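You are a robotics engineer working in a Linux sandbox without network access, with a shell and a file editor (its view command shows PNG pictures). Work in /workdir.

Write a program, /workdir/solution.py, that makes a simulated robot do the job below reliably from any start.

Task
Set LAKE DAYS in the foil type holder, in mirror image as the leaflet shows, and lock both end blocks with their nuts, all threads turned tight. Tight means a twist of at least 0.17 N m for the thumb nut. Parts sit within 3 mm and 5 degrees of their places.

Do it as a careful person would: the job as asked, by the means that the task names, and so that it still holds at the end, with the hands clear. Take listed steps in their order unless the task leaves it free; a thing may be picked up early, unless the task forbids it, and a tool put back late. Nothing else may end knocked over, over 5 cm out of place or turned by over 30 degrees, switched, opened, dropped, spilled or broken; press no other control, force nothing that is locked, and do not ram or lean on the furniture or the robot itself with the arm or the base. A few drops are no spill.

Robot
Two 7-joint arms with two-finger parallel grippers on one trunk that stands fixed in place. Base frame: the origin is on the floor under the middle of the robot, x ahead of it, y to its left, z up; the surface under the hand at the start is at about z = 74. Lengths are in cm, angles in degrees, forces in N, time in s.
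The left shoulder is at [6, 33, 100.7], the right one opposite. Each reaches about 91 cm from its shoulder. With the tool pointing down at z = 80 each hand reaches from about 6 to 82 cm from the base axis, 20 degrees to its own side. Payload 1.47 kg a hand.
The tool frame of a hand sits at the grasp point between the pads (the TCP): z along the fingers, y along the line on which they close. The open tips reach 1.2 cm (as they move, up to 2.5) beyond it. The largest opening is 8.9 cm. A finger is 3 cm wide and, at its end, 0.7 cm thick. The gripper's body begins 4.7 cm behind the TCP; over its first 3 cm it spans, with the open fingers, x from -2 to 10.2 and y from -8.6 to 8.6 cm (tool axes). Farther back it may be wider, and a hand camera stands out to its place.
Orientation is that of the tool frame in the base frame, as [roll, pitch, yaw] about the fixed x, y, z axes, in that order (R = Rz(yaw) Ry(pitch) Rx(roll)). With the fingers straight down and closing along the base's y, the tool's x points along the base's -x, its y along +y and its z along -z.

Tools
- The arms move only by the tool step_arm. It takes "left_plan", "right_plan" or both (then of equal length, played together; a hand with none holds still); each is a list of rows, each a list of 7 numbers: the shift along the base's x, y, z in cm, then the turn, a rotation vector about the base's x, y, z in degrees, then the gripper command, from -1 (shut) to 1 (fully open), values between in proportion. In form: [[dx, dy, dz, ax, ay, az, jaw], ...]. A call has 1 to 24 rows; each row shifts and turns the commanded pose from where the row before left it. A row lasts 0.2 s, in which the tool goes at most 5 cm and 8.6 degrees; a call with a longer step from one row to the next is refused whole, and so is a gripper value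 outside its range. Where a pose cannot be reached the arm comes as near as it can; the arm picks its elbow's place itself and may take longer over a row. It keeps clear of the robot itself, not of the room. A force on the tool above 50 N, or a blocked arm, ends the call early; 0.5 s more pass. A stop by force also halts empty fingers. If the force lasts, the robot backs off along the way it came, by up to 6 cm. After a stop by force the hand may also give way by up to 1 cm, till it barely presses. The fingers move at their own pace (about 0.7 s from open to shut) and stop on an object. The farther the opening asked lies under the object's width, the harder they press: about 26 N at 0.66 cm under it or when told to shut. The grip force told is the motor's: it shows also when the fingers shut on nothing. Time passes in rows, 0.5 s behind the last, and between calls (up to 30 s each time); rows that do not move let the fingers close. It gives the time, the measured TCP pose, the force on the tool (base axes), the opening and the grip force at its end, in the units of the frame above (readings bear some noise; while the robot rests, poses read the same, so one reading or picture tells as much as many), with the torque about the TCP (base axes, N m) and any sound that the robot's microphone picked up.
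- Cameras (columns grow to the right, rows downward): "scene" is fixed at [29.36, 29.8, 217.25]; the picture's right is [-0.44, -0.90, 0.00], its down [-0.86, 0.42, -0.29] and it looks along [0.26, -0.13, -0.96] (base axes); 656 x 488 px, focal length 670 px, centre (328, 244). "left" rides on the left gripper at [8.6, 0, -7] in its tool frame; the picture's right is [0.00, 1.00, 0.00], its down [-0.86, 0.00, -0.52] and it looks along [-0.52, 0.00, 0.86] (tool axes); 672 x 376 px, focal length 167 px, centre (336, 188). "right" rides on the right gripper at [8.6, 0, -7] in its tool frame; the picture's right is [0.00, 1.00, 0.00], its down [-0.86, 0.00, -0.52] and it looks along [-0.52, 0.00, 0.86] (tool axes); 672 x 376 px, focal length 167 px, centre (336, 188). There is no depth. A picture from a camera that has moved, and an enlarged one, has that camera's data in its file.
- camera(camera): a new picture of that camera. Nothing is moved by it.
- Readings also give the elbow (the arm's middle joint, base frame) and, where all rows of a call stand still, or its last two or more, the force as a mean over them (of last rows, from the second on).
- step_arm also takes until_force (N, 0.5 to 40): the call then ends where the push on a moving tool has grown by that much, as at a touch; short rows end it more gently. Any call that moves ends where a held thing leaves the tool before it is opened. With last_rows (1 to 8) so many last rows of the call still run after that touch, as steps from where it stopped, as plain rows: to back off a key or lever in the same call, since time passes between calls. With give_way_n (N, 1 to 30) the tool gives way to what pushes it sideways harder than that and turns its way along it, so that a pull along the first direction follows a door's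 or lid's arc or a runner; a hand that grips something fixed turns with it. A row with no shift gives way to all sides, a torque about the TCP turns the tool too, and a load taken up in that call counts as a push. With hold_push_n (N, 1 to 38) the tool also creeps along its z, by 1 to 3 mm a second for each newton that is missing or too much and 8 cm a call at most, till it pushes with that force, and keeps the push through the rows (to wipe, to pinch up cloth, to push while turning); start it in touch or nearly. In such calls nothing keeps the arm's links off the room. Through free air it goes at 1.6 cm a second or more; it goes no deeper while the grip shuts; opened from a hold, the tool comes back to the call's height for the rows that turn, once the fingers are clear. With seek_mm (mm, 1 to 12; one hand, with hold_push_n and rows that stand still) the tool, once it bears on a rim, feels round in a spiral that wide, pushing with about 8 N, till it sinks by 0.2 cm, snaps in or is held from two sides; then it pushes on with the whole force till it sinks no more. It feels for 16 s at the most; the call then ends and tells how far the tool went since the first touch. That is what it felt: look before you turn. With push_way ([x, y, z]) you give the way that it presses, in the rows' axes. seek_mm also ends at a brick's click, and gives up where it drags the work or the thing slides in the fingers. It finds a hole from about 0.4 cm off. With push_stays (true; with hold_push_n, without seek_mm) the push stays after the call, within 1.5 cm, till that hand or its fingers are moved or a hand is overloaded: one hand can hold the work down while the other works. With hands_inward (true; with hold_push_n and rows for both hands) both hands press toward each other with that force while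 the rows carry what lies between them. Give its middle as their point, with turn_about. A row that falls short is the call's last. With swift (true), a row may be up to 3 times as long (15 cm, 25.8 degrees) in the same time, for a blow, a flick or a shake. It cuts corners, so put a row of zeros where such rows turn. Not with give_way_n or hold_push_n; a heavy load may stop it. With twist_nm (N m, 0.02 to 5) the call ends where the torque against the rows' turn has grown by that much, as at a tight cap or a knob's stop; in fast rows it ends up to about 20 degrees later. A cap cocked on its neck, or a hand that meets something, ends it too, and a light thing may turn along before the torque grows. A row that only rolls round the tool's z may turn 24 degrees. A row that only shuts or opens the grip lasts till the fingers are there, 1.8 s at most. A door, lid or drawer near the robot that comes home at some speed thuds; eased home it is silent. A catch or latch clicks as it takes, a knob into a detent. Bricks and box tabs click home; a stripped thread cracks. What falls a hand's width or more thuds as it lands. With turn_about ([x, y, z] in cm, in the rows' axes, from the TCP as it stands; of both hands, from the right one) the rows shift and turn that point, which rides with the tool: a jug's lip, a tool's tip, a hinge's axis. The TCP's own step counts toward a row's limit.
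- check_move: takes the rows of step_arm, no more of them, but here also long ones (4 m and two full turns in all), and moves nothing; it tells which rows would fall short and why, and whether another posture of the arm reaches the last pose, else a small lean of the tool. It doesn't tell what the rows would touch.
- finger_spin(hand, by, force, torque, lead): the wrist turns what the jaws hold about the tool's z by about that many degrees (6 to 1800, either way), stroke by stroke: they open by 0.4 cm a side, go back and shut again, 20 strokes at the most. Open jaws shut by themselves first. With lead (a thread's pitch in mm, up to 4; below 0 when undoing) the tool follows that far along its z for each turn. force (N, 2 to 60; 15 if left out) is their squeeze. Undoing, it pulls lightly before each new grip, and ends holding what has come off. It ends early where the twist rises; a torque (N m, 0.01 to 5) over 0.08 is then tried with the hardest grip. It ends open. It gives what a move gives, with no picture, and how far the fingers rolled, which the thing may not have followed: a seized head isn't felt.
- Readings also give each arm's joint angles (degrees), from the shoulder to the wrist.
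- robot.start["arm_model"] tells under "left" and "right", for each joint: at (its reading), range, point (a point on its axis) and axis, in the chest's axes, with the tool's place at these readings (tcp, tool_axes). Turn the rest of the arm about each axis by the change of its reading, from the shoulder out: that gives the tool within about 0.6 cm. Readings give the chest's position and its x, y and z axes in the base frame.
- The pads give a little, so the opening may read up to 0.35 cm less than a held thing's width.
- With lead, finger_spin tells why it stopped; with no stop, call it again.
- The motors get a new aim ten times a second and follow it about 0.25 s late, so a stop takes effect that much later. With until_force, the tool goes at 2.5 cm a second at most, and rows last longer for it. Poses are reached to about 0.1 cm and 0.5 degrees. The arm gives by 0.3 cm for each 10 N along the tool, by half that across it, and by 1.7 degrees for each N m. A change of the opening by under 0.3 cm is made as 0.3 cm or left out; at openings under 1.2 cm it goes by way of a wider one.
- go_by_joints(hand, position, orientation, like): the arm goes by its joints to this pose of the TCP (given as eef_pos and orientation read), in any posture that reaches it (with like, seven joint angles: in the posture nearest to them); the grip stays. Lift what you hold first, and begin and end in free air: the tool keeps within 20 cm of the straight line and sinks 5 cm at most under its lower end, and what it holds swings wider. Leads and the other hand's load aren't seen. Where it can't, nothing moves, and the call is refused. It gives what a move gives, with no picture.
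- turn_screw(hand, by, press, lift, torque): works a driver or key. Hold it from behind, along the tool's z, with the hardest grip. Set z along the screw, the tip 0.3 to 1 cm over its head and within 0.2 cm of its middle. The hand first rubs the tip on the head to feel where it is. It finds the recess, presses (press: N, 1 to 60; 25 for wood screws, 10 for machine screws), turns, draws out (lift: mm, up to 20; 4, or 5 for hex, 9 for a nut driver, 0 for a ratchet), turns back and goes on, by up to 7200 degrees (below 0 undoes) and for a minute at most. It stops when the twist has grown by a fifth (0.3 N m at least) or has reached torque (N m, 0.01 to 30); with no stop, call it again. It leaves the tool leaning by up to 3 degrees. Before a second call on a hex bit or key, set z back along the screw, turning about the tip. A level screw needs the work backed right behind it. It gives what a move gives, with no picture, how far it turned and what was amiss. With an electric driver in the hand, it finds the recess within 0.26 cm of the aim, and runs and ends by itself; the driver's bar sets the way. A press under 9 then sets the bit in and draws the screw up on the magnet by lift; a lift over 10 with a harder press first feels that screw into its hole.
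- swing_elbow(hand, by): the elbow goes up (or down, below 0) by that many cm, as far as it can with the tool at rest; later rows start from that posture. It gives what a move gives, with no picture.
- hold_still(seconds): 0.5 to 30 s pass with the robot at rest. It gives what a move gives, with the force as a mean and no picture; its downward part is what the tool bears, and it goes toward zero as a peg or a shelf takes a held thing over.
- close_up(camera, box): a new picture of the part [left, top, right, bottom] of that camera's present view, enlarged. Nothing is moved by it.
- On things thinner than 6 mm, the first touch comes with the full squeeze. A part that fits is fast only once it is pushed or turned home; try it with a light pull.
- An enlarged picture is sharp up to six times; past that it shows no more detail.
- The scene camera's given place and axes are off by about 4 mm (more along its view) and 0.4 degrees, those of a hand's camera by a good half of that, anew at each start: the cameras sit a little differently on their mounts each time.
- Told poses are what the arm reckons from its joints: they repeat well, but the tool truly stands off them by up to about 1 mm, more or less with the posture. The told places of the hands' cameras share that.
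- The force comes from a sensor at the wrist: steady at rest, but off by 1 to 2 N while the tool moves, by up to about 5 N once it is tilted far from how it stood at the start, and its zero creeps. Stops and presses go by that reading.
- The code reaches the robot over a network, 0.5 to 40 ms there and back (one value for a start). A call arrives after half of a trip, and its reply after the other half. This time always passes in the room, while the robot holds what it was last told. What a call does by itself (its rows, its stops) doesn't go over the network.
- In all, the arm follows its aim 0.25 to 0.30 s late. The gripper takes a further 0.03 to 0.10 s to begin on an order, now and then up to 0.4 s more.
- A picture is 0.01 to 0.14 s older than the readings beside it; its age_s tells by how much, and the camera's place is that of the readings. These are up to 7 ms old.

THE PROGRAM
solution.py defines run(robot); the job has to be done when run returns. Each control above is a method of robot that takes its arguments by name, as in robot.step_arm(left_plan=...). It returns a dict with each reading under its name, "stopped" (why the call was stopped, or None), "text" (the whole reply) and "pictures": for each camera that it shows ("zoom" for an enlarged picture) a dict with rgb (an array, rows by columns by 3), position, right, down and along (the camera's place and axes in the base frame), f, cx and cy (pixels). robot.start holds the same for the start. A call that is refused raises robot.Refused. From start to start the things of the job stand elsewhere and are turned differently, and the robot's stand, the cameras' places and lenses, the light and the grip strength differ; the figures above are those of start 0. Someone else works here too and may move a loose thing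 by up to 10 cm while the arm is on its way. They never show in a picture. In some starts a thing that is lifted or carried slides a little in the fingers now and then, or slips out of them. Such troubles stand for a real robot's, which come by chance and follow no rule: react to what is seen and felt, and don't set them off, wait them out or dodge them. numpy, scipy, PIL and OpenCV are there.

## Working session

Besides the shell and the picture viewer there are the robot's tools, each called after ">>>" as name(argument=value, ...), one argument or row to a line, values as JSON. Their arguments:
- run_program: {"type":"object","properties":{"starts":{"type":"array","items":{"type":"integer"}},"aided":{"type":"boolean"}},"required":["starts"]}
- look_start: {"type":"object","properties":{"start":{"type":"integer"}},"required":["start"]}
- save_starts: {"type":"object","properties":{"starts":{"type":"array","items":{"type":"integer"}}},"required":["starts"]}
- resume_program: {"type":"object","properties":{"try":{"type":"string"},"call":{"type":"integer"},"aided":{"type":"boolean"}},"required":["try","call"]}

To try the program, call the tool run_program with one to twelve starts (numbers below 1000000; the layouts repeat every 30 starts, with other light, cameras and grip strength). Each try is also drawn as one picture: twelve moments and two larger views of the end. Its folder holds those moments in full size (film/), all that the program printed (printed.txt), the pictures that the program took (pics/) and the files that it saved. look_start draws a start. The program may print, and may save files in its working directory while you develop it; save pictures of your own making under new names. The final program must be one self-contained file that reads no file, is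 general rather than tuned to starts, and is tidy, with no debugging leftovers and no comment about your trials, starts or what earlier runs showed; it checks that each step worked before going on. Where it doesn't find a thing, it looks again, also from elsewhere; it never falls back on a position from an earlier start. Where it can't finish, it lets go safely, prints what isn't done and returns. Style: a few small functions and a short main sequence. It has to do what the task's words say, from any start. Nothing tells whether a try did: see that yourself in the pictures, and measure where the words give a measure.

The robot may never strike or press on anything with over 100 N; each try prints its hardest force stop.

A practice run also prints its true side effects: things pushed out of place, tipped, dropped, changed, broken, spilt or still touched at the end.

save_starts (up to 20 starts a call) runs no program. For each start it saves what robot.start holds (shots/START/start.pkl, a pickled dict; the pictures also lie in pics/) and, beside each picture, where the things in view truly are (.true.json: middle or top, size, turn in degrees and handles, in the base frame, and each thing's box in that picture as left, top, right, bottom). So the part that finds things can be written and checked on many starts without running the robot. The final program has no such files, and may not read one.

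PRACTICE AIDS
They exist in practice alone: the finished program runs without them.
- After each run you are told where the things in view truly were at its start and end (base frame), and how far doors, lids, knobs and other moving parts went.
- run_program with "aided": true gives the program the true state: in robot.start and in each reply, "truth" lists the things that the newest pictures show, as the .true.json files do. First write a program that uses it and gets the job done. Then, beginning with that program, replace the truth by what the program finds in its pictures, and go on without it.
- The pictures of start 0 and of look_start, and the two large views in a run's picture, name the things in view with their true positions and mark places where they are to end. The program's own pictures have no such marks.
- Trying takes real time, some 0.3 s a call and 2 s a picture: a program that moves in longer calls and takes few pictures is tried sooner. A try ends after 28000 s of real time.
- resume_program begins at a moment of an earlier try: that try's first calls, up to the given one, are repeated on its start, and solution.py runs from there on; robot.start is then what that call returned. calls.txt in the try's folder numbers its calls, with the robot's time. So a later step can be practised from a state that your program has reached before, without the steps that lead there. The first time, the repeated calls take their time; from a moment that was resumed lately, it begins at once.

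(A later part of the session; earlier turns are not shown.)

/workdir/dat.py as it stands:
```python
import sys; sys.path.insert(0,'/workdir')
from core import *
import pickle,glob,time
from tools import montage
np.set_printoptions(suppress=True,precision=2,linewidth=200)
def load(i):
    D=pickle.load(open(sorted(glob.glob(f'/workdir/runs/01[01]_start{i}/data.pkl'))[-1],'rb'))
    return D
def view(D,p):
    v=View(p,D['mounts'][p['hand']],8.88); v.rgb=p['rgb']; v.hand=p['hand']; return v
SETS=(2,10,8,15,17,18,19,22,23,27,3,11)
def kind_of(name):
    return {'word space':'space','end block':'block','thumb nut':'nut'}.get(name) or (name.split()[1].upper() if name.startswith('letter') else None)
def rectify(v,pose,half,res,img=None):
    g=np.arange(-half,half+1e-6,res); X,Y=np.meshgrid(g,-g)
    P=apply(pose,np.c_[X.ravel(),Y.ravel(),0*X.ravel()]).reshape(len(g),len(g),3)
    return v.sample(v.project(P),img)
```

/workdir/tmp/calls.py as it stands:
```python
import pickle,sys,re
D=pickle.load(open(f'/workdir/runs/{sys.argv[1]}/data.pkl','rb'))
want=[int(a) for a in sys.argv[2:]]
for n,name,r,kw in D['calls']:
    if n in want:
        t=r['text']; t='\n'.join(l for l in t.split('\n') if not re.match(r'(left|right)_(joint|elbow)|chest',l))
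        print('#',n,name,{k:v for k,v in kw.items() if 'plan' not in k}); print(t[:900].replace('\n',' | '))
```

```bash
cd /workdir && cat src/i_act.py
```

```text
# ---------------------------------------------------------------- handling the pieces

HOVER = 4.5
NUT_ON_THREAD = 2.27
NUT_TORQUE = 0.25


def carry(arm, bench, goal, opening=None):
    if not arm.travel(bench, goal, opening):
        raise Trouble(f'the {arm.side} hand was stopped on its way: {arm.reading["stopped"] or FELL_SHORT}')
    check_grip(arm)


def fits_gap(arm, width):
    return -0.45 < arm.gap - width < 0.25


def check_grip(arm):
    """Make sure that the fingers still stand on the piece that they are meant to hold."""
    if arm.held and not fits_gap(arm, held_width(arm.held.kind, inv(arm.held.pose))):
        raise Trouble(f'{name_of(arm.held.kind)} is not in the fingers as it should be')


def lower(arm, target, beyond=0.6, force=4.0):
    """Go down to the target, and a little beyond, till something is touched. Returns the height left over it."""
    near = moved(target, 0.3 * UP)
    arm.play(line(arm.aim, near, 0.45) + line(near, moved(target, -beyond * UP), 0.1), until_force=force)
    note('  lower', arm.pose[:3, 3] - target[:3, 3], arm.force, arm.gap, bool(arm.reading['stopped']))
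    arm.aim = arm.pose
    return arm.pose[2, 3] - target[2, 3]


def way_out(tool):
    """The way up that keeps between the fingers."""
    return unit(UP - tool[2, 1] * tool[:3, 1])


def release(arm):
    """Open the fingers a little and draw them up and away."""
    arm.held = None
    arm.set_gap(arm.gap + 2 * SIDE_PLAY)
    arm.go(moved(arm.aim, 3.0 * way_out(arm.aim)), 1.0)


def look_again(arm, bench, piece):
    """The piece as the hand over it sees it now."""
    view = take_view(arm, piece.place + corners((4.5, 4.5, 3.0))).behind(bench.others(piece))
    tilt = 0 if lies_flat(piece) else 5
    seen = fit_piece([view], piece.kind, piece.pose, (0.3, 0.3, 0, tilt, tilt, 6))
    note('  again', piece.kind, seen.place - piece.place, angle_between(seen.pose, piece.pose), seen.clear, seen.match)
    faces_camera = piece.kind in GLYPHS and dot(unit(view.eye - seen.place), seen.pose[:3, 2]) > 0.6
    if seen.clear < 0.45 or (faces_camera and seen.match < 0.7) or distance(seen.pose, piece.pose) > 0.6:
        bench.loose.remove(piece)
        raise Trouble(f'{name_of(piece.kind)} is not where it was')
    return seen


def pick_up(arm, bench, piece, grasp):
    """Take the piece with the tool at this pose in its frame."""
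    width = held_width(piece.kind, grasp)
    tool = piece.pose @ grasp
    carry(arm, bench, moved(tool, HOVER * way_out(tool)), width + 2 * SIDE_PLAY)
    seen = look_again(arm, bench, piece)
    tool = moved(tool, seen.place - piece.place) if piece.kind == 'nut' else seen.pose @ grasp
    bench.loose.remove(piece)
    arm.play(line(arm.aim, moved(tool, 3.0 * way_out(tool)), 1.0) + line(moved(tool, 3.0 * way_out(tool)), tool, 0.4)
             + [tool], until_force=5.0)
    note('  grasp', arm.pose[:3, 3] - tool[:3, 3], arm.force, bool(arm.reading['stopped']))
    if distance(arm.pose, tool) > 0.3:
        raise Trouble(f'the fingers met something on their way down to {name_of(piece.kind)}')
    if arm.reading['stopped']:
        arm.go(moved(arm.pose, 0.15 * UP))
    arm.set_gap(width - SQUEEZE)
    note('  grip', width, arm.gap, arm.force)
    if not fits_gap(arm, width):
        raise Trouble(f'the fingers did not shut squarely on {name_of(piece.kind)}')
    arm.held = Piece(piece.kind, frame(grasp[:3, :3].T, (inv(arm.pose) @ tool @ inv(grasp))[:3, 3] * (1, 0, 1)))
    arm.go(moved(arm.aim, 3.0 * UP), 1.0)
    check_grip(arm)


def measure_hold(arm):
    """Find from a picture how the held piece sits between the fingers.

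    One picture tells distance poorly, so that is kept as it was unless the piece has plainly slid.
    """
    kind, tool = arm.held.kind, arm.pose
    pose = tool @ arm.held.pose
    view = take_view(arm, pose[:3, 3] + corners((4.5, 4.5, 4.0)))
    starts = moved(spin(steps(30, 5)[:, None] * tool[:3, 1]) @ frame(pose[:3, :3]), pose[:3, 3])
    offsets = grid(steps(1.2, 0.1), [0], steps(1.2, 0.1)) @ tool[:3, :3].T
    found = search_edges([view], [piece_outline(kind)], starts, offsets, 0.06)[:2]
    fits = [fit_piece([view], kind, start, (0.2, 0.05, 0.2, 0, 5, 0), (0.2, 0.12, 0.07), tool) for start in (pose, *found)]
    seen = fits[0] if fits[0].clear + fits[0].match > best_of(fits).clear + best_of(fits).match - 0.03 else best_of(fits)
    if seen.clear < 0.4:
        raise Trouble(f'{name_of(kind)} has shifted in the fingers')
    sight = unit(seen.place - view.eye)
    farther = dot(seen.place - pose[:3, 3], sight)
    aside = np.linalg.norm(seen.place - pose[:3, 3] - farther * sight)
    note('  hold', kind, (inv(tool) @ seen.pose)[:3, 3] - arm.held.place, rotvec_between(arm.held.pose, inv(tool) @ seen.pose)[1], 'far', farther, 'aside', aside, seen.clear, seen.match, arm.gap)
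    has_slid = aside > 0.2 or abs(farther) > 0.45
    arm.held.pose = inv(tool) @ (seen.pose if has_slid else moved(seen.pose, -farther * sight))
    return view


def holder_in_view(arm, bench, near):
    """The holder's pose as this hand's camera sees it, from the plate's sides and the piece that was set last."""
    held = Piece(arm.held.kind, arm.pose @ arm.held.pose)
    view = take_view(arm, near + corners((13, 13, 0))).behind(bench.others() + [held])
    edges = plate_edges()[::2] if held.kind in ROW else plate_edges()
    for piece in [piece for piece in bench.row if piece.kind != 'nut'][-1:]:
        edges += placed(piece_edges(piece.kind), inv(bench.holder) @ piece.pose)
    holder = track([view], [Outline(edges)], bench.holder, (0.2, 0.2, 0, 0, 0, 0.3))
    note('  holder', bench.local(holder[:3, 3])[:2], heading(inv(bench.holder) @ holder), support([view], [Outline(edges)], holder))
    return holder


def put_down(arm, bench, pose):
    """Lower the held piece to this pose on the table and let it go. Returns where it was let go."""
    carry(arm, bench, moved(pose, HOVER * UP) @ inv(arm.held.pose))
    measure_hold(arm)
    if lower(arm, pose @ inv(arm.held.pose), beyond=0.8) > 0.8:
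        bench.loose.append(Piece('unknown', pose))
        raise Trouble(f'something lies where {name_of(arm.held.kind)} was to be put down')
    place = apply(arm.pose, arm.held.place[None])[0]
    release(arm)
    return place


def put_in_holder(arm, bench, goal):
    """Lower the held piece to this pose in the holder's frame; a type comes down a little aside and is slid home."""
    kind = arm.held.kind
    aside = shift(x=-0.25) if kind in ROW else np.eye(4)
    over = shift(z=2.2 if kind == 'nut' else 3.2)
    carry(arm, bench, bench.holder @ over @ aside @ goal @ inv(arm.held.pose))
    for attempt in range(3):
        measure_hold(arm)
        holder = holder_in_view(arm, bench, (bench.holder @ goal)[:3, 3])
        grasp = inv(arm.held.pose)
        width = held_width(kind, grasp)
        fingers = apply(bench.holder @ goal @ grasp, finger_points(width, width + 2 * SIDE_PLAY))
        if bench.clearance(fingers, bench.relief(margin=0.0)) < -0.1 or lean(bench.holder @ goal @ grasp) > 28:
            raise Trouble(f'{name_of(kind)} sits too badly in the fingers to be set')
        arm.go(holder @ over @ aside @ goal @ grasp)
        target = holder @ aside @ goal @ grasp
        height = lower(arm, target, force=4.0 + 2 * attempt)
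        if height > 0.22 and kind not in ROW:
            arm.go(arm.aim, hold_push_n=8, seek_mm=4, push_way=[0, 0, -1])
            height = arm.pose[2, 3] - target[2, 3]
            note('  seek', arm.pose[:3, 3] - target[:3, 3], arm.force, arm.reading['stopped'])
        check_grip(arm)
        if height < 0.3:
            break
        arm.go(holder @ over @ aside @ goal @ grasp)
    else:
        raise Trouble(f'{name_of(kind)} does not go down into its place')
    if kind in ROW:
        slide_home(arm, bench, goal)
    release(arm)


def slide_home(arm, bench, goal):
    """Slide the held type along the rails to its place."""
    view = measure_hold(arm)
    holder = holder_in_view(arm, bench, (bench.holder @ goal)[:3, 3])
    eye, place = apply(inv(holder), np.array([view.eye, (arm.pose @ arm.held.pose)[:3, 3]]))
    x = place[0] + (eye - place)[0] * (goal[2, 3] - place[2]) / (eye - place)[2]
    note('  slide', place - goal[:3, 3], goal[0, 3] - x)
    arm.go(moved(arm.aim, np.clip(goal[0, 3] - x, -0.6, 0.6) * holder[:3, 0]), 0.08, until_force=5.0)
    note('  slid', arm.force, bool(arm.reading['stopped']))


def locate_nut(arm, bench, nut, tool):
    """The nut on its stud, measured from two sides, ending with the hand over it as the tool is turned."""
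    views = []
    for roll in (70 if arm.posture(tool)[3] < 0 else -70, 0):
        carry(arm, bench, moved(tool, HOVER * UP) @ turn('z', roll), SIZES['nut'][0] + 2 * SIDE_PLAY)
        views.append(take_view(arm, nut.place + corners((4.5, 4.5, 3.0))).behind(bench.others(nut)))
    start = search_edges(views, [piece_outline('nut')] * 2, [nut.pose], grid(steps(0.4, 0.1), steps(0.4, 0.1), steps(0.9, 0.1)), 0.06)
    seen = fit_piece(views, 'nut', start[0], (0.2, 0.2, 0.2, 0, 0, 0), (0.15, 0.1, 0.07))
    note('  nut', bench.local(seen.place), seen.clear)
    if seen.clear < 0.45:
        bench.loose.remove(nut)
        raise Trouble('the thumb nut is not on its stud')
    return seen.place


def tighten(arms, bench, nut, goal):
    """Turn the nut that sits on its stud down onto the end block, till it is tight."""
    arm = nearest_arm(arms, bench, nut.place)
    gripping = shift(z=tip_reach(SIZES['nut'][0]) - 0.35)
    tools = moved(gripping @ turn('z', steps(180, 10)) @ TOOL_DOWN, nut.place)
    tool = tools[arm.strain(tools, 0.0).argmin()]
    place = locate_nut(arm, bench, nut, tool)
    if lower(arm, moved(tool, place - nut.place), beyond=0.0) > 0.3:
        raise Trouble('the fingers met something on their way down to the thumb nut')
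    seat = (bench.holder @ goal)[2, 3]
    for _ in range(3):
        arm.call('finger_spin', by=1440, lead=1.0, torque=NUT_TORQUE)
        note('  spin', arm.reading['stopped'], arm.pose[:3, 3] - tool[:3, 3], arm.force, arm.gap)
        if arm.reading['stopped']:
            break
    is_tight = 'torque asked' in (arm.reading['stopped'] or '')
    arm.opening = arm.gap
    arm.go(moved(arm.aim, 3.0 * UP), 1.0)
    nut.pose = moved(nut.pose, locate_nut(arm, bench, nut, tool) - nut.place)
    if not is_tight or nut.place[2] > seat + 0.3:
        raise Trouble('the thumb nut is not tight on its end block')
    return arm


def let_go(arm, bench):
    """After a mishap: lay down whatever the hand still holds, and take the hand up."""
    if arm.held and arm.gap > arm.opening + 0.2:
        arm.go(moved(arm.aim, 3.0 * UP), 1.0)
        places = moved(turn('z', steps(180, 15)) @ TOOL_DOWN, free_spots(bench).reshape(-1, 1, 3) + 6 * UP).reshape(-1, 4, 4)
        for place in places[np.argsort(arm.strain(places))[:3]]:
            if arm.travel(bench, moved(place, 3.0 * UP)):
                break
        lower(arm, moved(arm.aim, (bench.height(arm.aim[:3, 3]) + tip_reach(arm.gap) - arm.aim[2, 3]) * UP))
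    release(arm)
```

```bash
cd /workdir; cat mkres.py; cat rd.py; ls runs | tail -40; cat tmp/t_id2.py
```

```text
# usage: python3 mkres.py RUN_DIR STATE_INDEX [steps mishaps real] -> solution.py that resumes there
import pickle,sys,base64,subprocess
st=pickle.load(open(f'/workdir/runs/{sys.argv[1]}/data.pkl','rb'))['states'][int(sys.argv[2])]
s=open('/workdir/tmp/dbg.py').read()+f"\nRESUME = {base64.b64encode(pickle.dumps(st))!r}\n"
if len(sys.argv)>3: s+="LIMIT_STEPS, LIMIT_MISHAPS, LIMIT_REAL = %s\n"%', '.join(sys.argv[3:6])
open('/workdir/tmp/res.py','w').write(s); subprocess.run(['/workdir/mk.sh','tmp/res.py']); print('call',st['n'],'row',len(st['row']))
from dat import *
def loadrun(name):
    D=pickle.load(open(f'/workdir/runs/{name}/data.pkl','rb'))
    for p in D['log']: p['rgb']=cv2.imdecode(p['rgb'],1)
    return D
def rview(D,k):
    p=D['log'][k-1]; v=View(p,D['mounts'][p['hand']],p['gap']); v.rgb=p['rgb']; v.rec=p; return v
def rbench(D,k):
    h,row,loose=D['log'][k-1]['bench']; b=Bench(h); b.row=[Piece(*x) for x in row]; b.loose=[Piece(*x) for x in loose]; return b
def overlay(v,items,img=None):
    im=(v.rgb if img is None else img).copy()
    for outline,pose,col in items:
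        idx,px,n=edge_probes(v,outline,pose)
        for x,y in px: cv2.circle(im,(int(round(x*8)),int(round(y*8))),8,col,-1,cv2.LINE_AA,3)
    return im
003_start0
004_start1
005_start1
006_start1
007_start1
008_start1
009_start8
010_start10
010_start2
011_start11
011_start15
011_start17
011_start18
011_start19
011_start22
011_start23
011_start27
011_start3
011_start8
012_start10
012_start11
012_start17
012_start5
013_start10
013_start11
013_start5
014_start0
014_start10
014_start11
014_start15
014_start17
014_start18
014_start2
014_start22
014_start3
014_start5
014_start7
014_start8
015_start22
016_start5
from dat import *
import sys
rng=np.random.default_rng(0)
def err(p,t):
    tilt=np.degrees(np.arccos(np.clip(p.pose[2,2],-1,1))); tt=t['tilt']
    if len(p.kind)>1: tilt=min(tilt,180-tilt); tt=min(tt,180-tt)
    yaw=np.degrees(np.arctan2(p.pose[1,0],p.pose[0,0]))
    return f"{(p.place-t['centre']).round(2)} dt{tilt-tt:.0f}"+(f" dy{(yaw-t['yaw']+180)%360-180:.0f}" if p.kind in('block','S') else '')
for i in SETS[int(sys.argv[1])::2]:
    D=load(i); b=Bench(D['holders']['right'])
    for t in D['truth']:
        k=kind_of(t['name'])
        if not k or (len(k)==1 and not t['tilt'] and k!='S'): continue
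        V=[view(D,p) for p in D['log'] if p['tag']==(t['name'],tuple(t['centre']))]
        if len(V)<2: continue
        if len(V)==5: V=[V[0],V[3],V[2],V[4],V[1]]
        c=np.array(t['centre'])+np.r_[rng.uniform(-.5,.5,2)*(2 if k=='block' else 1),0]; c[2]=b.height(c)+1.1
        t0=time.time()
        for n in range(2,len(V)+1):
            p=recognise(V[:n],b,c)
            if p: break
        print(i,k,t['tilt'],n,f'{p.kind} {p.clear:.2f} {p.match:.2f} {err(p,t)}' if p else 'NONE','WRONG' if p and p.kind!=k else '','%.0fs'%(time.time()-t0),flush=True)
```

```bash
cd /workdir && cat runs/014_start22/log.txt | head -120
```

```text
[74s c48 p26]   inspect [-33.81  12.12  -0.5 ] 2 ('block', np.float64(0.71), 0.0, array([0., 0., 1.]))
[88s c53 p28]   inspect [32.4  12.33 -0.5 ] 2 ('block', np.float64(0.73), 0.0, array([-0.,  0.,  1.]))
[115s c62 p32]   inspect [-33.54 -12.4   -1.7 ] 4 ('K', np.float64(0.72), np.float64(0.93), array([0.  , 0.61, 0.79]))
[152s c67 p34]   inspect [41.19 11.66 -0.5 ] 2 ('nut', np.float64(0.8), 0.0, array([ 0., -0.,  1.]))
[161s c71 p36]   inspect [18.62 13.28 -0.5 ] 2 ('space', np.float64(0.82), 0.0, array([0., 0., 1.]))
[174s c76 p38]   inspect [-12.6 -10.7  -0.5] 2 ('nut', np.float64(0.84), 0.0, array([0., 0., 1.]))
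[174s c76 p38] HOLDER [ 59.96 -11.46  76.84] -90.1
[174s c76 p38] STOCK D:0.68 A:0.73 S:0.72 Y:0.70 A:0.61 R:0.74 E:0.73 L:0.62 F:0.61 N:0.73 block:0.71 block:0.73 K:0.72 nut:0.80 space:0.82 nut:0.84 {}
[174s c76 p38] STATE 0
[174s c76 p38] MOVE block right True [31.83 12.55 -0.28] 0.0 0.0 167.3
[185s c79 p39]   again block [ 0.01 -0.01  0.  ] 0.07 0.8 0.0
[188s c80 p39]   grasp [ 0.01 -0.01 -0.03] [ 0.2  0.1 -0.6] False
[189s c81 p39]   grip 2.4 2.4 [ 0.  -0.1  0. ]
[193s c84 p40]   hold block [-0.09 -0.08  0.1 ] 0.0 far 0.14 aside 0.08 0.77 0.0 2.4
[193s c85 p41]   holder [-0.04 -0.05] 0.1 0.67
[198s c87 p41]   lower [ 0.   -0.    0.03] [ 0.3  0.2 -0.6] 2.4 True
[204s c91 p42] row block:+0.01(0.71)
[204s c91 p42] STATE 1
[204s c91 p42] MOVE nut right True [41.13 11.77 -0.95] 0.0 0.0 203.8
[208s c93 p43]   again nut [-0.02  0.01  0.  ] 0.03 0.76 0.0
[211s c94 p43]   grasp [ 0.02  0.01 -0.1 ] [ 0.2  0.3 -0.6] False
[213s c95 p43]   grip 2.4 2.4 [ 0.1 -0.2 -0.6]
[217s c98 p44]   hold nut [ 0.02 -0.02 -0.04] -0.34 far -0.04 aside 0.02 0.71 0.0 2.4
[217s c99 p45]   holder [-0.05 -0.05] 0.19 0.71
[220s c101 p45]   lower [0.07 0.03 0.33] [-0.4 -0.3 -0.3] 2.4 True
[238s c102 p45]   seek [ 0.22 -0.02 -0.99] [ 7.4 10.1  5.6] None
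[241s c104 p45] STATE 2
[248s c108 p47]   nut [12.09  0.41  1.38] 0.34
[248s c108 p47] TROUBLE the thumb nut is not on its stud
[253s c112 p48] row block:+0.01(0.73)
[300s c149 p70]   inspect [15.73 -0.42 -0.5 ] 2 ('nut', np.float64(0.83), 0.0, array([-0., -0.,  1.]))
[300s c149 p70] STATE 3
[300s c149 p70] MOVE nut right True [15.41 -0.03 -0.95] 7.5 7.5 300.5
[306s c151 p71]   again nut [ 0.   -0.01  0.  ] 0.01 0.8 0.0
[309s c152 p71]   grasp [ 0.04 -0.05  0.01] [ 0.1 -0.5 -0.6] False
[310s c153 p71]   grip 2.4 2.4 [ 0.2 -0.3 -0.5]
[315s c156 p72]   hold nut [-0.05  0.   -0.05] -0.12 far -0.01 aside 0.07 0.7 0.0 2.4
[315s c157 p73]   holder [-0.02 -0.04] 0.22 0.7
[320s c159 p73]   lower [ 0.    0.05 -0.59] [ 0.  -0.6  1.2] 2.4 False
[322s c161 p73] STATE 4
[329s c165 p75]   nut [12.39 -0.03  1.68] 0.67
[332s c166 p75]   lower [0.07 0.02 0.02] [ 0.2 -0.3 -0.4] 3.2 False
[396s c167 p75]   spin None [-0.03  0.03 -0.57] [ 0.  -0.5 -0.4] 3.55
[464s c168 p75]   spin None [ 0.04  0.   -0.51] [-0.1  0.1 -0.6] 3.55
[534s c169 p75]   spin None [-0.01 -0.01 -0.38] [-0.3  0.3 -0.7] 3.6
[544s c174 p77]   nut [12.49 -0.01  1.7 ] 0.67
[544s c174 p77] TROUBLE the thumb nut is not tight on its end block
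[549s c178 p78] row block:-0.01(0.58)
[581s c210 p98] STATE 5
[594s c214 p100]   nut [12.48 -0.01  1.69] 0.69
[598s c215 p100]   lower [ 0.04 -0.02  0.02] [-0.2  0.4 -0.3] 3.16 False
[660s c216 p100]   spin None [0.02 0.04 0.02] [-0.2 -0.1 -0.5] 3.55
[727s c217 p100]   spin None [-0.    0.03  0.07] [-0.1  0.5 -0.3] 3.6
[797s c218 p100]   spin None [-0.04 -0.02  0.2 ] [-0.7  0.2 -0.4] 3.52
[806s c223 p102]   nut [12.48 -0.01  1.66] 0.68
[806s c223 p102] TROUBLE the thumb nut is not tight on its end block
[811s c227 p103] row block:-0.02(0.56)
[845s c260 p123] STATE 6
[860s c264 p125]   nut [12.49 -0.02  1.67] 0.69
[863s c265 p125]   lower [ 0.04 -0.09  0.07] [-0.3  0.4 -0.3] 3.2 False
[923s c266 p125]   spin None [ 0.16  0.02 -0.08] [-0.8  0.6 -0.4] 3.6
[992s c267 p125]   spin None [ 0.06  0.03 -0.07] [-0.9  0.6 -0.1] 3.52
[1061s c268 p125]   spin None [0.03 0.   0.01] [-0.6  0.2 -0.3] 3.52
[1070s c273 p127]   nut [12.48 -0.01  1.66] 0.68
[1070s c273 p127] TROUBLE the thumb nut is not tight on its end block
[1075s c277 p128] row block:-0.02(0.56)
```

```bash
cd /workdir && grep -B5 -A3 "seek" runs/014_*/log.txt | cut -c1-150 | grep -v STATE | head -70; python3 tmp/calls.py 014_start22 101 102 159 | cut -c1-900
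```

```text
runs/014_start0/log.txt-[215s c106 p48]   grip 2.4 2.4 [ 0.1 -0.4  0.7]
runs/014_start0/log.txt-[219s c109 p49]   hold block [-0.02 -0.06  0.02] -2.54 far 0.02 aside 0.06 0.76 0.0 2.4
runs/014_start0/log.txt-[219s c110 p50]   holder [0.14 0.01] 0.05 0.69
runs/014_start0/log.txt-[222s c112 p50]   lower [-0.04 -0.09  2.2 ] [ 0.2 -0.6  0.4] 2.4 True
runs/014_start0/log.txt-[229s c113 p50]    STOP step_arm stopped in row 2 (right hand): it sank and bears again, or is held from two sides; the comman
runs/014_start0/log.txt:[229s c113 p50]   seek [-0.06  0.02  0.11] [0.2 1.1 1.1] stopped in row 2 (right hand): it sank and bears again, or is held fr
runs/014_start0/log.txt-[234s c117 p51] row block:-0.16(0.71)
runs/014_start0/log.txt-[234s c117 p51] MOVE nut right True [15.71 -6.46 -0.95] 0.0 0.0 233.5
--
runs/014_start11/log.txt-[329s c162 p76]   grip 2.4 2.28 [ 0.  -0.1  0.1]
runs/014_start11/log.txt-[333s c165 p77]   hold nut [ 0.09  0.04 -0.03] -0.9 far -0.09 aside 0.06 0.69 0.0 2.28
runs/014_start11/log.txt-[333s c166 p78]   holder [ 0.07 -0.02] 0.1 0.63
runs/014_start11/log.txt-[336s c168 p78]   lower [0.01 0.03 0.31] [-0.5  0.8  0.3] 2.28 True
runs/014_start11/log.txt-[342s c169 p78]    STOP step_arm stopped in row 2 (right hand): it sank and bears again, or is held from two sides; the comma
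runs/014_start11/log.txt:[342s c169 p78]   seek [-0.02  0.07 -0.12] [-0.1  0.8  0.7] stopped in row 2 (right hand): it sank and bears again, or is hel
runs/014_start11/log.txt-[351s c175 p80]   nut [12.47  0.05  2.38] 0.68
runs/014_start11/log.txt-[354s c176 p80]   lower [-0.03 -0.03 -0.08] [-0.2  0.3 -0.2] 3.12 False
--
runs/014_start15/log.txt-[136s c72 p35]   grip 2.4 2.4 [-0.2  0.3  0.4]
runs/014_start15/log.txt-[140s c75 p36]   hold block [-0.1  -0.    0.17] 0.07 far 0.2 aside 0.04 0.76 0.0 2.4
runs/014_start15/log.txt-[140s c76 p37]   holder [0.02 0.01] -0.02 0.64
runs/014_start15/log.txt-[142s c78 p37]   lower [0.07 0.03 1.97] [-0.1  0.8 -1.4] 2.4 True
runs/014_start15/log.txt-[151s c79 p37]    STOP step_arm stopped in row 2 (right hand): it sank and bears again, or is held from two sides; the comman
runs/014_start15/log.txt:[151s c79 p37]   seek [ 0.13  0.06 -0.09] [-0.1  0.4  0.8] stopped in row 2 (right hand): it sank and bears again, or is held
runs/014_start15/log.txt-[157s c83 p38] row block:-0.01(0.62)
runs/014_start15/log.txt-[157s c83 p38] MOVE nut right True [31.04 17.51 -0.95] 7.5 7.5 157.1
--
runs/014_start18/log.txt-[165s c85 p41]   grasp [-0.04 -0.02  0.03] [-0.1  0.   0.1] False
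runs/014_start18/log.txt-[166s c86 p41]   grip 2.4 2.39 [-0.8 -0.2  2.2]
runs/014_start18/log.txt-[170s c89 p42]   hold block [-0.06  0.05  0.14] -0.17 far 0.14 aside 0.07 0.81 0.0 2.39
runs/014_start18/log.txt-[170s c90 p43]   holder [0.01 0.01] -0.04 0.72
runs/014_start18/log.txt-[174s c92 p43]   lower [-0.02  0.    0.68] [-0.9 -0.4  0.2] 2.39 True
runs/014_start18/log.txt:[191s c93 p43]   seek [-0.02  0.   -0.01] [-3.1  2.1  8.2] None
runs/014_start18/log.txt-[198s c97 p44] row block:-0.04(0.66)
runs/014_start18/log.txt-[198s c97 p44] MOVE nut right True [28.12  7.69 -0.95] 0.0 0.0 198.0
--
runs/014_start22/log.txt-[211s c94 p43]   grasp [ 0.02  0.01 -0.1 ] [ 0.2  0.3 -0.6] False
runs/014_start22/log.txt-[213s c95 p43]   grip 2.4 2.4 [ 0.1 -0.2 -0.6]
runs/014_start22/log.txt-[217s c98 p44]   hold nut [ 0.02 -0.02 -0.04] -0.34 far -0.04 aside 0.02 0.71 0.0 2.4
runs/014_start22/log.txt-[217s c99 p45]   holder [-0.05 -0.05] 0.19 0.71
runs/014_start22/log.txt-[220s c101 p45]   lower [0.07 0.03 0.33] [-0.4 -0.3 -0.3] 2.4 True
runs/014_start22/log.txt:[238s c102 p45]   seek [ 0.22 -0.02 -0.99] [ 7.4 10.1  5.6] None
runs/014_start22/log.txt-[248s c108 p47]   nut [12.09  0.41  1.38] 0.34
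runs/014_start22/log.txt-[248s c108 p47] TROUBLE the thumb nut is not on its stud
--
runs/014_start5/log.txt-[696s c331 p130]   grasp [-0.    0.   -0.05] [ 0.6 -0.1 -0.1] False
runs/014_start5/log.txt-[698s c332 p130]   grip 2.4 2.41 [ 0.1 -0.4  0.1]
runs/014_start5/log.txt-[706s c336 p131]   hold block [-0.18 -0.03  0.05] 0.01 far 0.15 aside 0.1 0.75 0.0 2.41
runs/014_start5/log.txt-[706s c337 p132]   holder [ 0.1  -0.11] -0.1 0.55
runs/014_start5/log.txt-[708s c339 p132]   lower [-0.03 -0.08  2.11] [ 0.4 -0.3 -0.8] 2.41 True
runs/014_start5/log.txt:[727s c340 p132]   seek [-0.06 -0.01 -0.13] [-3.9  1.5 12.2] None
runs/014_start5/log.txt-[734s c344 p133] row block:+0.01(0.89) nut:-0.04(0.72) L:+0.03(1.00) A:+0.05(0.99) K:-0.09(0.99) E:-0.09(0.98) space:-0.07(0.8
runs/014_start5/log.txt-[734s c344 p133] MOVE nut left False [-5.45 17.29 -0.95] 22.5 22.5 734.0
# 101 step_arm {'until_force': 4.0}
clock: 220.3 | left_eef_pos: [34.04, 50.07, 100.66] | left_orientation: [180.0, 0.0, -0.1] | left_ft_force: [0.1, -0.2, 0.1] | left_torque: [0.03, 0.0, 0.0] | left_finger_gap: 8.87 | left_finger_force: 0.1 | right_eef_pos: [60.0, -23.87, 81.65] | right_orientation: [180.0, -0.3, 15.2] | right_ft_force: [-0.4, -0.3, -0.3] | right_torque: [0.03, 0.0, -0.01] | right_finger_gap: 2.4 | right_finger_force: 17.0 | right joints allow a turn about the tool's z of: [220.0, -210.0] | stopped in row 7 (right hand): the force on the tool changed by as much as was asked; the commanded pose now lies on the row's line, as far along as the tool got
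# 102 step_arm {'hold_push_n': 8, 'seek_mm': 4, 'push_way': [0, 0, -1]}
clock: 237.9 | left_eef_pos: [34.04, 50.1, 100.64] | left_orientation: [179.9, 0.0, -0.1] | left_ft_force: [0.0, -0.2, 0.0] | left_mean force: [0.07, -0.21, -0.03] | left_torque: [0.03, 0.0, 0.0] | left_finger_gap: 8.87 | left_finger_force: 0.0 | right_eef_pos: [60.15, -23.92, 80.33] | right_orientation: [-179.6, -1.6, 11.5] | right_ft_force: [7.4, 10.1, 5.6] | right_mean force: [-0.67, 0.41, 6.45] | right_torque: [0.16, -0.05, -0.03] | right_finger_gap: 2.28 | right_finger_force: 15.3 | right joints allow a turn about the tool's z of: [210.0, -210.0] | the right tool went since the first touch: [0.15, -0.02, -0.93]
# 159 step_arm {'until_force': 4.0}
clock: 319.7 | left_eef_pos: [33.98, 50.01, 100.73] | left_orientation: [180.0, -0.1, 0.2] | left_ft_force: [0.3, 0.0, -0.2] | left_torque: [0.0, 0.04, 0.0] | left_finger_gap: 8.87 | left_finger_force: 0.0 | right_eef_pos: [59.49, -23.98, 81.05] | right_orientation: [179.7, 7.1, 15.0] | right_ft_force: [0.0, -0.6, 1.2] | right_torque: [0.08, 0.08, -0.02] | right_finger_gap: 2.4 | right_finger_force: 16.7 | right joints allow a turn about the tool's z of: [210.0, -200.0]
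```

```bash
cd /workdir && ls runs/014_start5 runs/014_start5/film | head -40; for r in 5 2 7 8 10 15 18 0; do echo "== $r"; grep " row " runs/014_start$r/log.txt | tail -1 | cut -c1-260; grep -E "slide|slid" runs/014_start$r/log.txt | grep slide | sed 's/.*slide//' | tr '\n' ';'; echo; done
```

```text
runs/014_start5:
calls.txt
data.pkl
film
film.png
log.txt
pics
printed.txt
solution.py

runs/014_start5/film:
00_0s.png
01_24s.png
02_52s.png
03_88s.png
04_118s.png
05_151s.png
06_302s.png
07_394s.png
08_487s.png
09_604s.png
10_746s.png
11_972s.png
== 5
[967s c388 p145] row block:+0.01(0.91) nut:-0.04(0.70) L:+0.02(0.99) A:+0.05(0.99) K:-0.10(0.99) E:-0.09(0.98) space:-0.07(0.85) D:-0.06(0.98) A:-0.06(1.00) Y:-0.09(0.99) S:-0.07(0.99) block:+0.04(0.78) nut:-0.01(0.76)
 [-0.15 -0.02 -0.35] -0.1; [-0.55  0.03  0.02] 0.53; [-0.16 -0.01  0.05] 0.2; [-0.38 -0.01  0.05] 0.32; [-0.33  0.05  0.03] 0.3; [-0.08  0.08  0.  ] 0.08; [-0.21  0.02  0.06] 0.15; [-0.42  0.04  0.03] 0.39; [-0.39  0.01  0.04] 0.35; [-0.37 -0.02  0.08] 0.29;
== 2
[1157s c501 p200] row block:-0.02(0.90) nut:-0.07(0.72) L:+0.00(0.99) A:+0.02(0.99) K:-0.08(0.97) E:-0.05(0.98) space:-0.02(0.83) D:+0.04(0.98) A:+0.01(0.99) Y:+0.01(0.99) S:+0.04(0.99) block:+0.05(0.78) nut:+0.03(0.72)
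 [-0.65  0.02 -0.43] 0.33; [-0.3   0.01  0.03] 0.32; [-0.21  0.01 -0.05] 0.25; [-0.25  0.02  0.04] 0.21; [-0.27  0.02  0.06] 0.21; [0.57 0.   0.73] -0.05; [-0.26  0.06 -0.03] 0.29; [-0.16  0.03 -0.02] 0.14; [-0.24 -0.02 -0.03] 0.26; [-0.31 -0.01  0.  ] 0.31;
== 7
[1021s c394 p135] row block:+0.00(0.90) nut:-0.04(0.74) L:+0.02(0.99) A:-0.06(0.99) K:-0.06(0.99) E:-0.07(0.98) space:-0.02(0.82) D:-0.05(0.99) A:-0.04(1.00) Y:-0.05(1.00) S:-0.02(0.99) block:+0.08(0.77) nut:-0.02(0.72)
 [-0.24  0.03  0.01] 0.25; [-0.24  0.01 -0.01] 0.25; [-0.21  0.04  0.01] 0.21; [-0.31  0.   -0.01] 0.3; [-0.29  0.04 -0.02] 0.31; [-0.25  0.06 -0.04] 0.22; [-0.18  0.03  0.02] 0.2; [-0.25  0.04 -0.  ] 0.25; [-0.36  0.04  0.04] 0.3;
== 8
[941s c380 p145] row block:-0.01(0.89) nut:-0.04(0.71) L:-0.03(0.99) A:+0.02(0.99) K:-0.02(0.99) E:-0.01(0.98) space:+0.00(0.87) D:+0.04(0.99) A:+0.04(1.00) Y:+0.03(1.00) S:+0.05(0.99) block:+0.12(0.85) nut:-0.02(0.76)
 [-0.18 -0.   -0.01] 0.17; [-0.28  0.04  0.04] 0.23; [-0.22 -0.01 -0.01] 0.21; [-0.29  0.02  0.08] 0.21; [ 0.32 -0.02  0.41] 0.01; [0.16 0.02 0.01] -0.17; [-0.24 -0.    0.01] 0.25; [-0.19  0.02 -0.  ] 0.19; [-0.21  0.01  0.04] 0.24; [-0.43 -0.03  0.1 ] 0.33;
== 10
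[997s c419 p157] row block:-0.11(0.89) nut:-0.03(0.72) L:-0.08(0.99) A:-0.00(0.99) K:-0.09(0.99) E:-0.08(0.97) space:-0.01(0.86) D:-0.01(0.98) A:-0.01(1.00) Y:-0.04(0.99) S:-0.04(0.99) block:+0.03(0.85) nut:-0.00(0.74)
 [-0.2   0.05  0.04] 0.17; [-0.34 -0.    0.02] 0.32; [-0.21  0.02 -0.  ] 0.21; [-0.26  0.    0.05] 0.21; [-0.27  0.    0.04] 0.3; [-0.17  0.    0.  ] 0.16; [-0.2   0.02  0.02] 0.18; [-0.27  0.03 -0.03] 0.25; [-0.34  0.03  0.04] 0.38; [-0.38 -0.01 -0.04] 0.41;
== 15
[924s c373 p140] row block:-0.04(0.90) nut:-0.01(0.74) L:+0.03(0.99) A:+0.07(0.99) K:-0.05(0.99) E:-0.08(0.96) space:-0.02(0.85) D:-0.03(0.99) A:-0.02(1.00) Y:-0.05(0.99) S:-0.03(0.99) block:+0.00(0.87) nut:-0.02(0.76)
 [-0.12  0.06  0.02] 0.1; [-0.32  0.01 -0.17] 0.23; [-0.17  0.05  0.03] 0.14; [-0.26  0.02  0.  ] 0.26; [-0.26 -0.01 -0.36] 0.67; [-0.06  0.05  0.01] 0.05; [-0.21  0.02 -0.02] 0.2; [-0.21 -0.   -0.08] 0.14; [-0.27  0.02 -0.02] 0.28;
== 18
[1241s c452 p155] row block:-0.02(0.91) nut:-0.03(0.76) L:+0.01(0.99) A:+0.06(1.00) K:-0.02(0.99) E:-0.01(0.98) space:+0.05(0.80) D:+0.06(0.99) A:+0.07(1.00) Y:+0.05(0.99) S:-0.07(0.99) block:+0.08(0.82) nut:-0.02(0.76)
 [-0.17  0.01 -0.03] 0.15; [-0.38  0.01  0.04] 0.34; [-0.23  0.01 -0.03] 0.2; [-0.14  0.02  0.01] 0.12; [-0.25  0.02 -0.02] 0.24; [-0.19  0.02 -0.01] 0.18; [-0.42 -0.06  0.02] 0.4; [-0.35  0.01  0.02] 0.33; [-0.26  0.03 -0.03] 0.29;
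== 0
[1338s c581 p215] row block:-0.18(0.90) nut:-0.03(0.71) L:+0.05(0.99) A:+0.07(0.99) K:-0.03(0.98) E:-0.01(0.98) space:+0.07(0.85) D:+0.07(0.98) A:+0.07(0.99) Y:+0.03(0.99) S:+0.02(0.99) block:+0.04(0.84) nut:-0.01(0.73)
 [-0.38 -0.02  0.04] 0.34; [-0.19  0.02  0.02] 0.21; [-0.28  0.03 -0.  ] 0.28; [-0.25  0.04  0.03] 0.27; [-0.18  0.02  0.05] 0.22; [-0.26 -0.    0.04] 0.28; [-0.25  0.04 -0.01] 0.24; [-0.15 -0.02  0.05] 0.2; [-0.23  0.02  0.04] 0.27; [-0.23  0.04  0.04] 0.26;
```

```bash
cd /workdir && cat runs/014_start11/log.txt | cut -c1-200 | grep -v -E "again|grasp|grip |holder|STATE" | head -150
```

```text
[72s c47 p26]   inspect [31.19 12.49 -0.5 ] 2 ('block', np.float64(0.73), 0.0, array([-0.,  0.,  1.]))
[86s c52 p28]   inspect [-33.19  12.32  -0.5 ] 2 ('block', np.float64(0.75), 0.0, array([-0., -0.,  1.]))
[123s c62 p33]   inspect [-45.38   6.3   -1.7 ] 5 ('D', np.float64(0.77), np.float64(0.88), array([-1., -0., -0.]))
[140s c66 p35]   inspect [-12.21 -13.33  -1.7 ] 2 ('A', np.float64(0.78), np.float64(0.96), array([ 1., -0.,  0.]))
[150s c70 p37]   inspect [-32.4    8.14  -0.5 ] 2 ('nut', np.float64(0.79), 0.0, array([-0., -0.,  1.]))
[157s c74 p39]   inspect [-29.62 -13.04  -1.7 ] 2 ('L', np.float64(0.82), np.float64(0.94), array([-0.,  1.,  0.]))
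[174s c80 p41]   inspect [20.84 10.13 -0.5 ] 2 ('space', np.float64(0.75), 0.0, array([-0.,  0.,  1.]))
[181s c84 p43]   inspect [  4.2  -10.15  -0.5 ] 2 ('nut', np.float64(0.79), 0.0, array([-0.,  0.,  1.]))
[181s c84 p43] HOLDER [64.98 -1.53 76.8 ] -89.97
[181s c84 p43] STOCK K:0.70 Y:0.74 R:0.71 E:0.62 S:0.75 F:0.70 N:0.75 A:0.75 block:0.73 block:0.75 D:0.77 A:0.78 nut:0.79 L:0.82 space:0.75 nut:0.79 {}
[181s c84 p43] MOVE block right False [31.92 12.51 -0.2 ] 7.5 7.5 180.9
[201s c91 p45]   hold block [-0.19  0.04  0.52] -2.15 far 0.52 aside 0.22 0.79 0.0 5.01
[205s c92 p45]   lower [ 0.12 -0.04 -0.14] [ 0.1  0.3 -0.2] 5.01 True
[218s c99 p47]   inspect [-13.5  -22.85  -2.44] 2 ('block', np.float64(0.8), 0.0, array([ 0., -0.,  1.]))
[218s c99 p47] MOVE block right True [-13.54 -22.79  -2.3 ] 0.0 0.0 211.9
[230s c102 p48] TROUBLE an end block is not where it was
[237s c106 p49] row
[289s c143 p71]   inspect [-17.8  -25.69  -1.7 ] 2 ('block', np.float64(0.81), 0.0, array([-0., -0.,  1.]))
[289s c143 p71] MOVE block right True [-17.62 -25.87  -2.3 ] 0.0 0.0 282.4
[311s c151 p73]   hold block [-0.06 -0.01  0.08] -0.16 far 0.1 aside 0.02 0.73 0.0 2.4
[316s c154 p74]   lower [-0.    0.06 -0.01] [-0.5  1.7  0.3] 2.4 True
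[322s c158 p75] row block:-0.06(0.60)
[322s c158 p75] MOVE nut right True [  4.2  -10.46  -0.95] 0.0 0.0 321.9
[333s c165 p77]   hold nut [ 0.09  0.04 -0.03] -0.9 far -0.09 aside 0.06 0.69 0.0 2.28
[336s c168 p78]   lower [0.01 0.03 0.31] [-0.5  0.8  0.3] 2.28 True
[351s c175 p80]   nut [12.47  0.05  2.38] 0.68
[354s c176 p80]   lower [-0.03 -0.03 -0.08] [-0.2  0.3 -0.2] 3.12 False
[416s c177 p80]   spin None [ 0.02  0.05 -0.26] [ 0.   0.6 -0.3] 3.51
[485s c178 p80]   spin None [ 0.04  0.05 -0.51] [ 0.3  0.4 -0.2] 3.51
[504s c179 p80]    STOP finger_spin the twist at the wrist rose to the torque asked for
[504s c179 p80]   spin the twist at the wrist rose to the torque asked for [ 0.04  0.05 -0.5 ] [ 0.2  0.3 -0.3] 3.51
[512s c184 p82]   nut [12.45  0.03  1.73] 0.67
[515s c186 p83] row block:-0.03(0.74) nut:-0.04(0.70)
[515s c186 p83] MOVE L right False [-29.68 -13.22  -1.6 ] 52.5 37.5 514.7
[532s c193 p85]   hold L [-0.01 -0.    0.08] -0.82 far 0.06 aside 0.05 0.86 0.0 1.59
[536s c194 p85]   lower [ 0.04 -0.    0.1 ] [0.3 0.2 0. ] 1.59 True
[549s c201 p87]   inspect [-13.55 -22.94  -1.5 ] 2 ('L', np.float64(0.75), np.float64(0.97), array([-0., -0.,  1.]))
[549s c201 p87] MOVE L right True [-13.61 -23.03  -1.6 ] 0.0 0.0 543.0
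[568s c209 p89]   hold L [ 0.06  0.01 -0.11] -0.37 far -0.12 aside 0.04 0.71 0.72 2.4
[573s c212 p90]   lower [-0.03  0.    0.03] [ 0.5  0.5 -0.3] 2.4 True
[573s c213 p91]   hold L [-0.08  0.    0.03] -2.2 far 0.08 aside 0.03 0.68 0.83 2.4
[573s c214 p92]   slide [-0.3  -0.04  0.05] 0.24
[575s c215 p92]   slid [ 0.4  0.1 -0.5] False
[581s c219 p93] row block:-0.03(0.88) nut:-0.04(0.68) L:-0.14(0.99)
[581s c219 p93] MOVE A right False [-12.33 -13.63  -1.67] 52.5 37.5 581.0
[597s c225 p94]    STOP step_arm stopped in row 5 (right hand): the held thing left the tool; the commanded pose is now the measured one
[597s c225 p94] TROUBLE the right hand was stopped on its way: stopped in row 5 (right hand): the held thing left the tool; the commanded pose is now the measured one
[602s c229 p95] row block:-0.03(0.84) nut:-0.05(0.66) L:-0.15(0.99)
[688s c274 p121]   inspect [ -6.97 -14.91  -1.7 ] 6 ('unknown', np.float64(0.78), 0.0, array([ 0.01,  1.  , -0.01]))
[688s c274 p121] MOVE A right False [ -6.93 -15.05  -1.6 ] 52.5 37.5 645.9
[722s c282 p123]   hold A [-0.11 -0.    0.17] 18.48 far 0.2 aside 0.04 0.81 0.0 2.43
[724s c283 p123]   lower [ 0.12 -0.    1.23] [ 1.  -0.5  1.1] 2.43 True
[724s c283 p123] TROUBLE something lies where the type A was to be put down
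[732s c286 p123]   lower [0.07 0.07 1.51] [ 0.3  0.6 -0.3] 2.43 True
[737s c290 p124] row block:-0.03(0.86) nut:-0.05(0.70) L:-0.16(0.99)
[809s c332 p148]   inspect [-14.14 -22.41  -1.7 ] 4 ('A', np.float64(0.74), np.float64(0.78), array([-1.,  0.,  0.]))
[809s c332 p148] MOVE A right False [-14.17 -22.39  -1.67] 52.5 37.5 785.4
[841s c340 p150]   hold A [-0.11 -0.01 -0.  ] -1.49 far 0.07 aside 0.08 0.85 0.0 2.4
[845s c341 p150]   lower [0.03 0.04 0.15] [ 0.2  0.2 -0.4] 2.4 True
[858s c348 p152]   inspect [ -1.57 -22.93  -1.43] 2 ('A', np.float64(0.78), np.float64(0.97), array([-0.,  0.,  1.]))
[858s c348 p152] MOVE A right True [ -1.6  -23.03  -1.6 ] 0.0 0.0 851.8
[875s c356 p154]   hold A [-0.02  0.    0.01] 0.39 far 0.03 aside 0.01 0.71 0.65 2.4
[879s c359 p155]   lower [0.06 0.04 0.65] [-0.3  0.  -0.6] 2.4 True
[880s c361 p156]   hold A [ 0.01 -0.   -0.03] -0.11 far -0.03 aside 0.01 0.71 0.7 2.4
[883s c364 p157]   lower [0.03 0.09 0.61] [-0.3  0.2 -0.9] 2.4 True
[884s c366 p158]   hold A [-0.02  0.01 -0.02] 0.01 far 0.0 aside 0.03 0.72 0.66 2.4
[890s c369 p159]   lower [-0.04  0.    0.06] [0.  0.2 0.1] 2.4 True
[890s c370 p160]   hold A [-0.07  0.    0.06] -0.43 far 0.09 aside 0.01 0.7 0.85 2.4
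[890s c371 p161]   slide [-0.51 -0.02  0.07] 0.44
[892s c372 p161]   slid [ 0.5  0.6 -0.6] False
[897s c376 p162] row block:-0.03(0.88) nut:-0.26(0.67) L:-0.19(0.96) A:-0.12(0.97)
[901s c380 p163] row block:-0.12(0.68) nut:-0.32(0.68)
```

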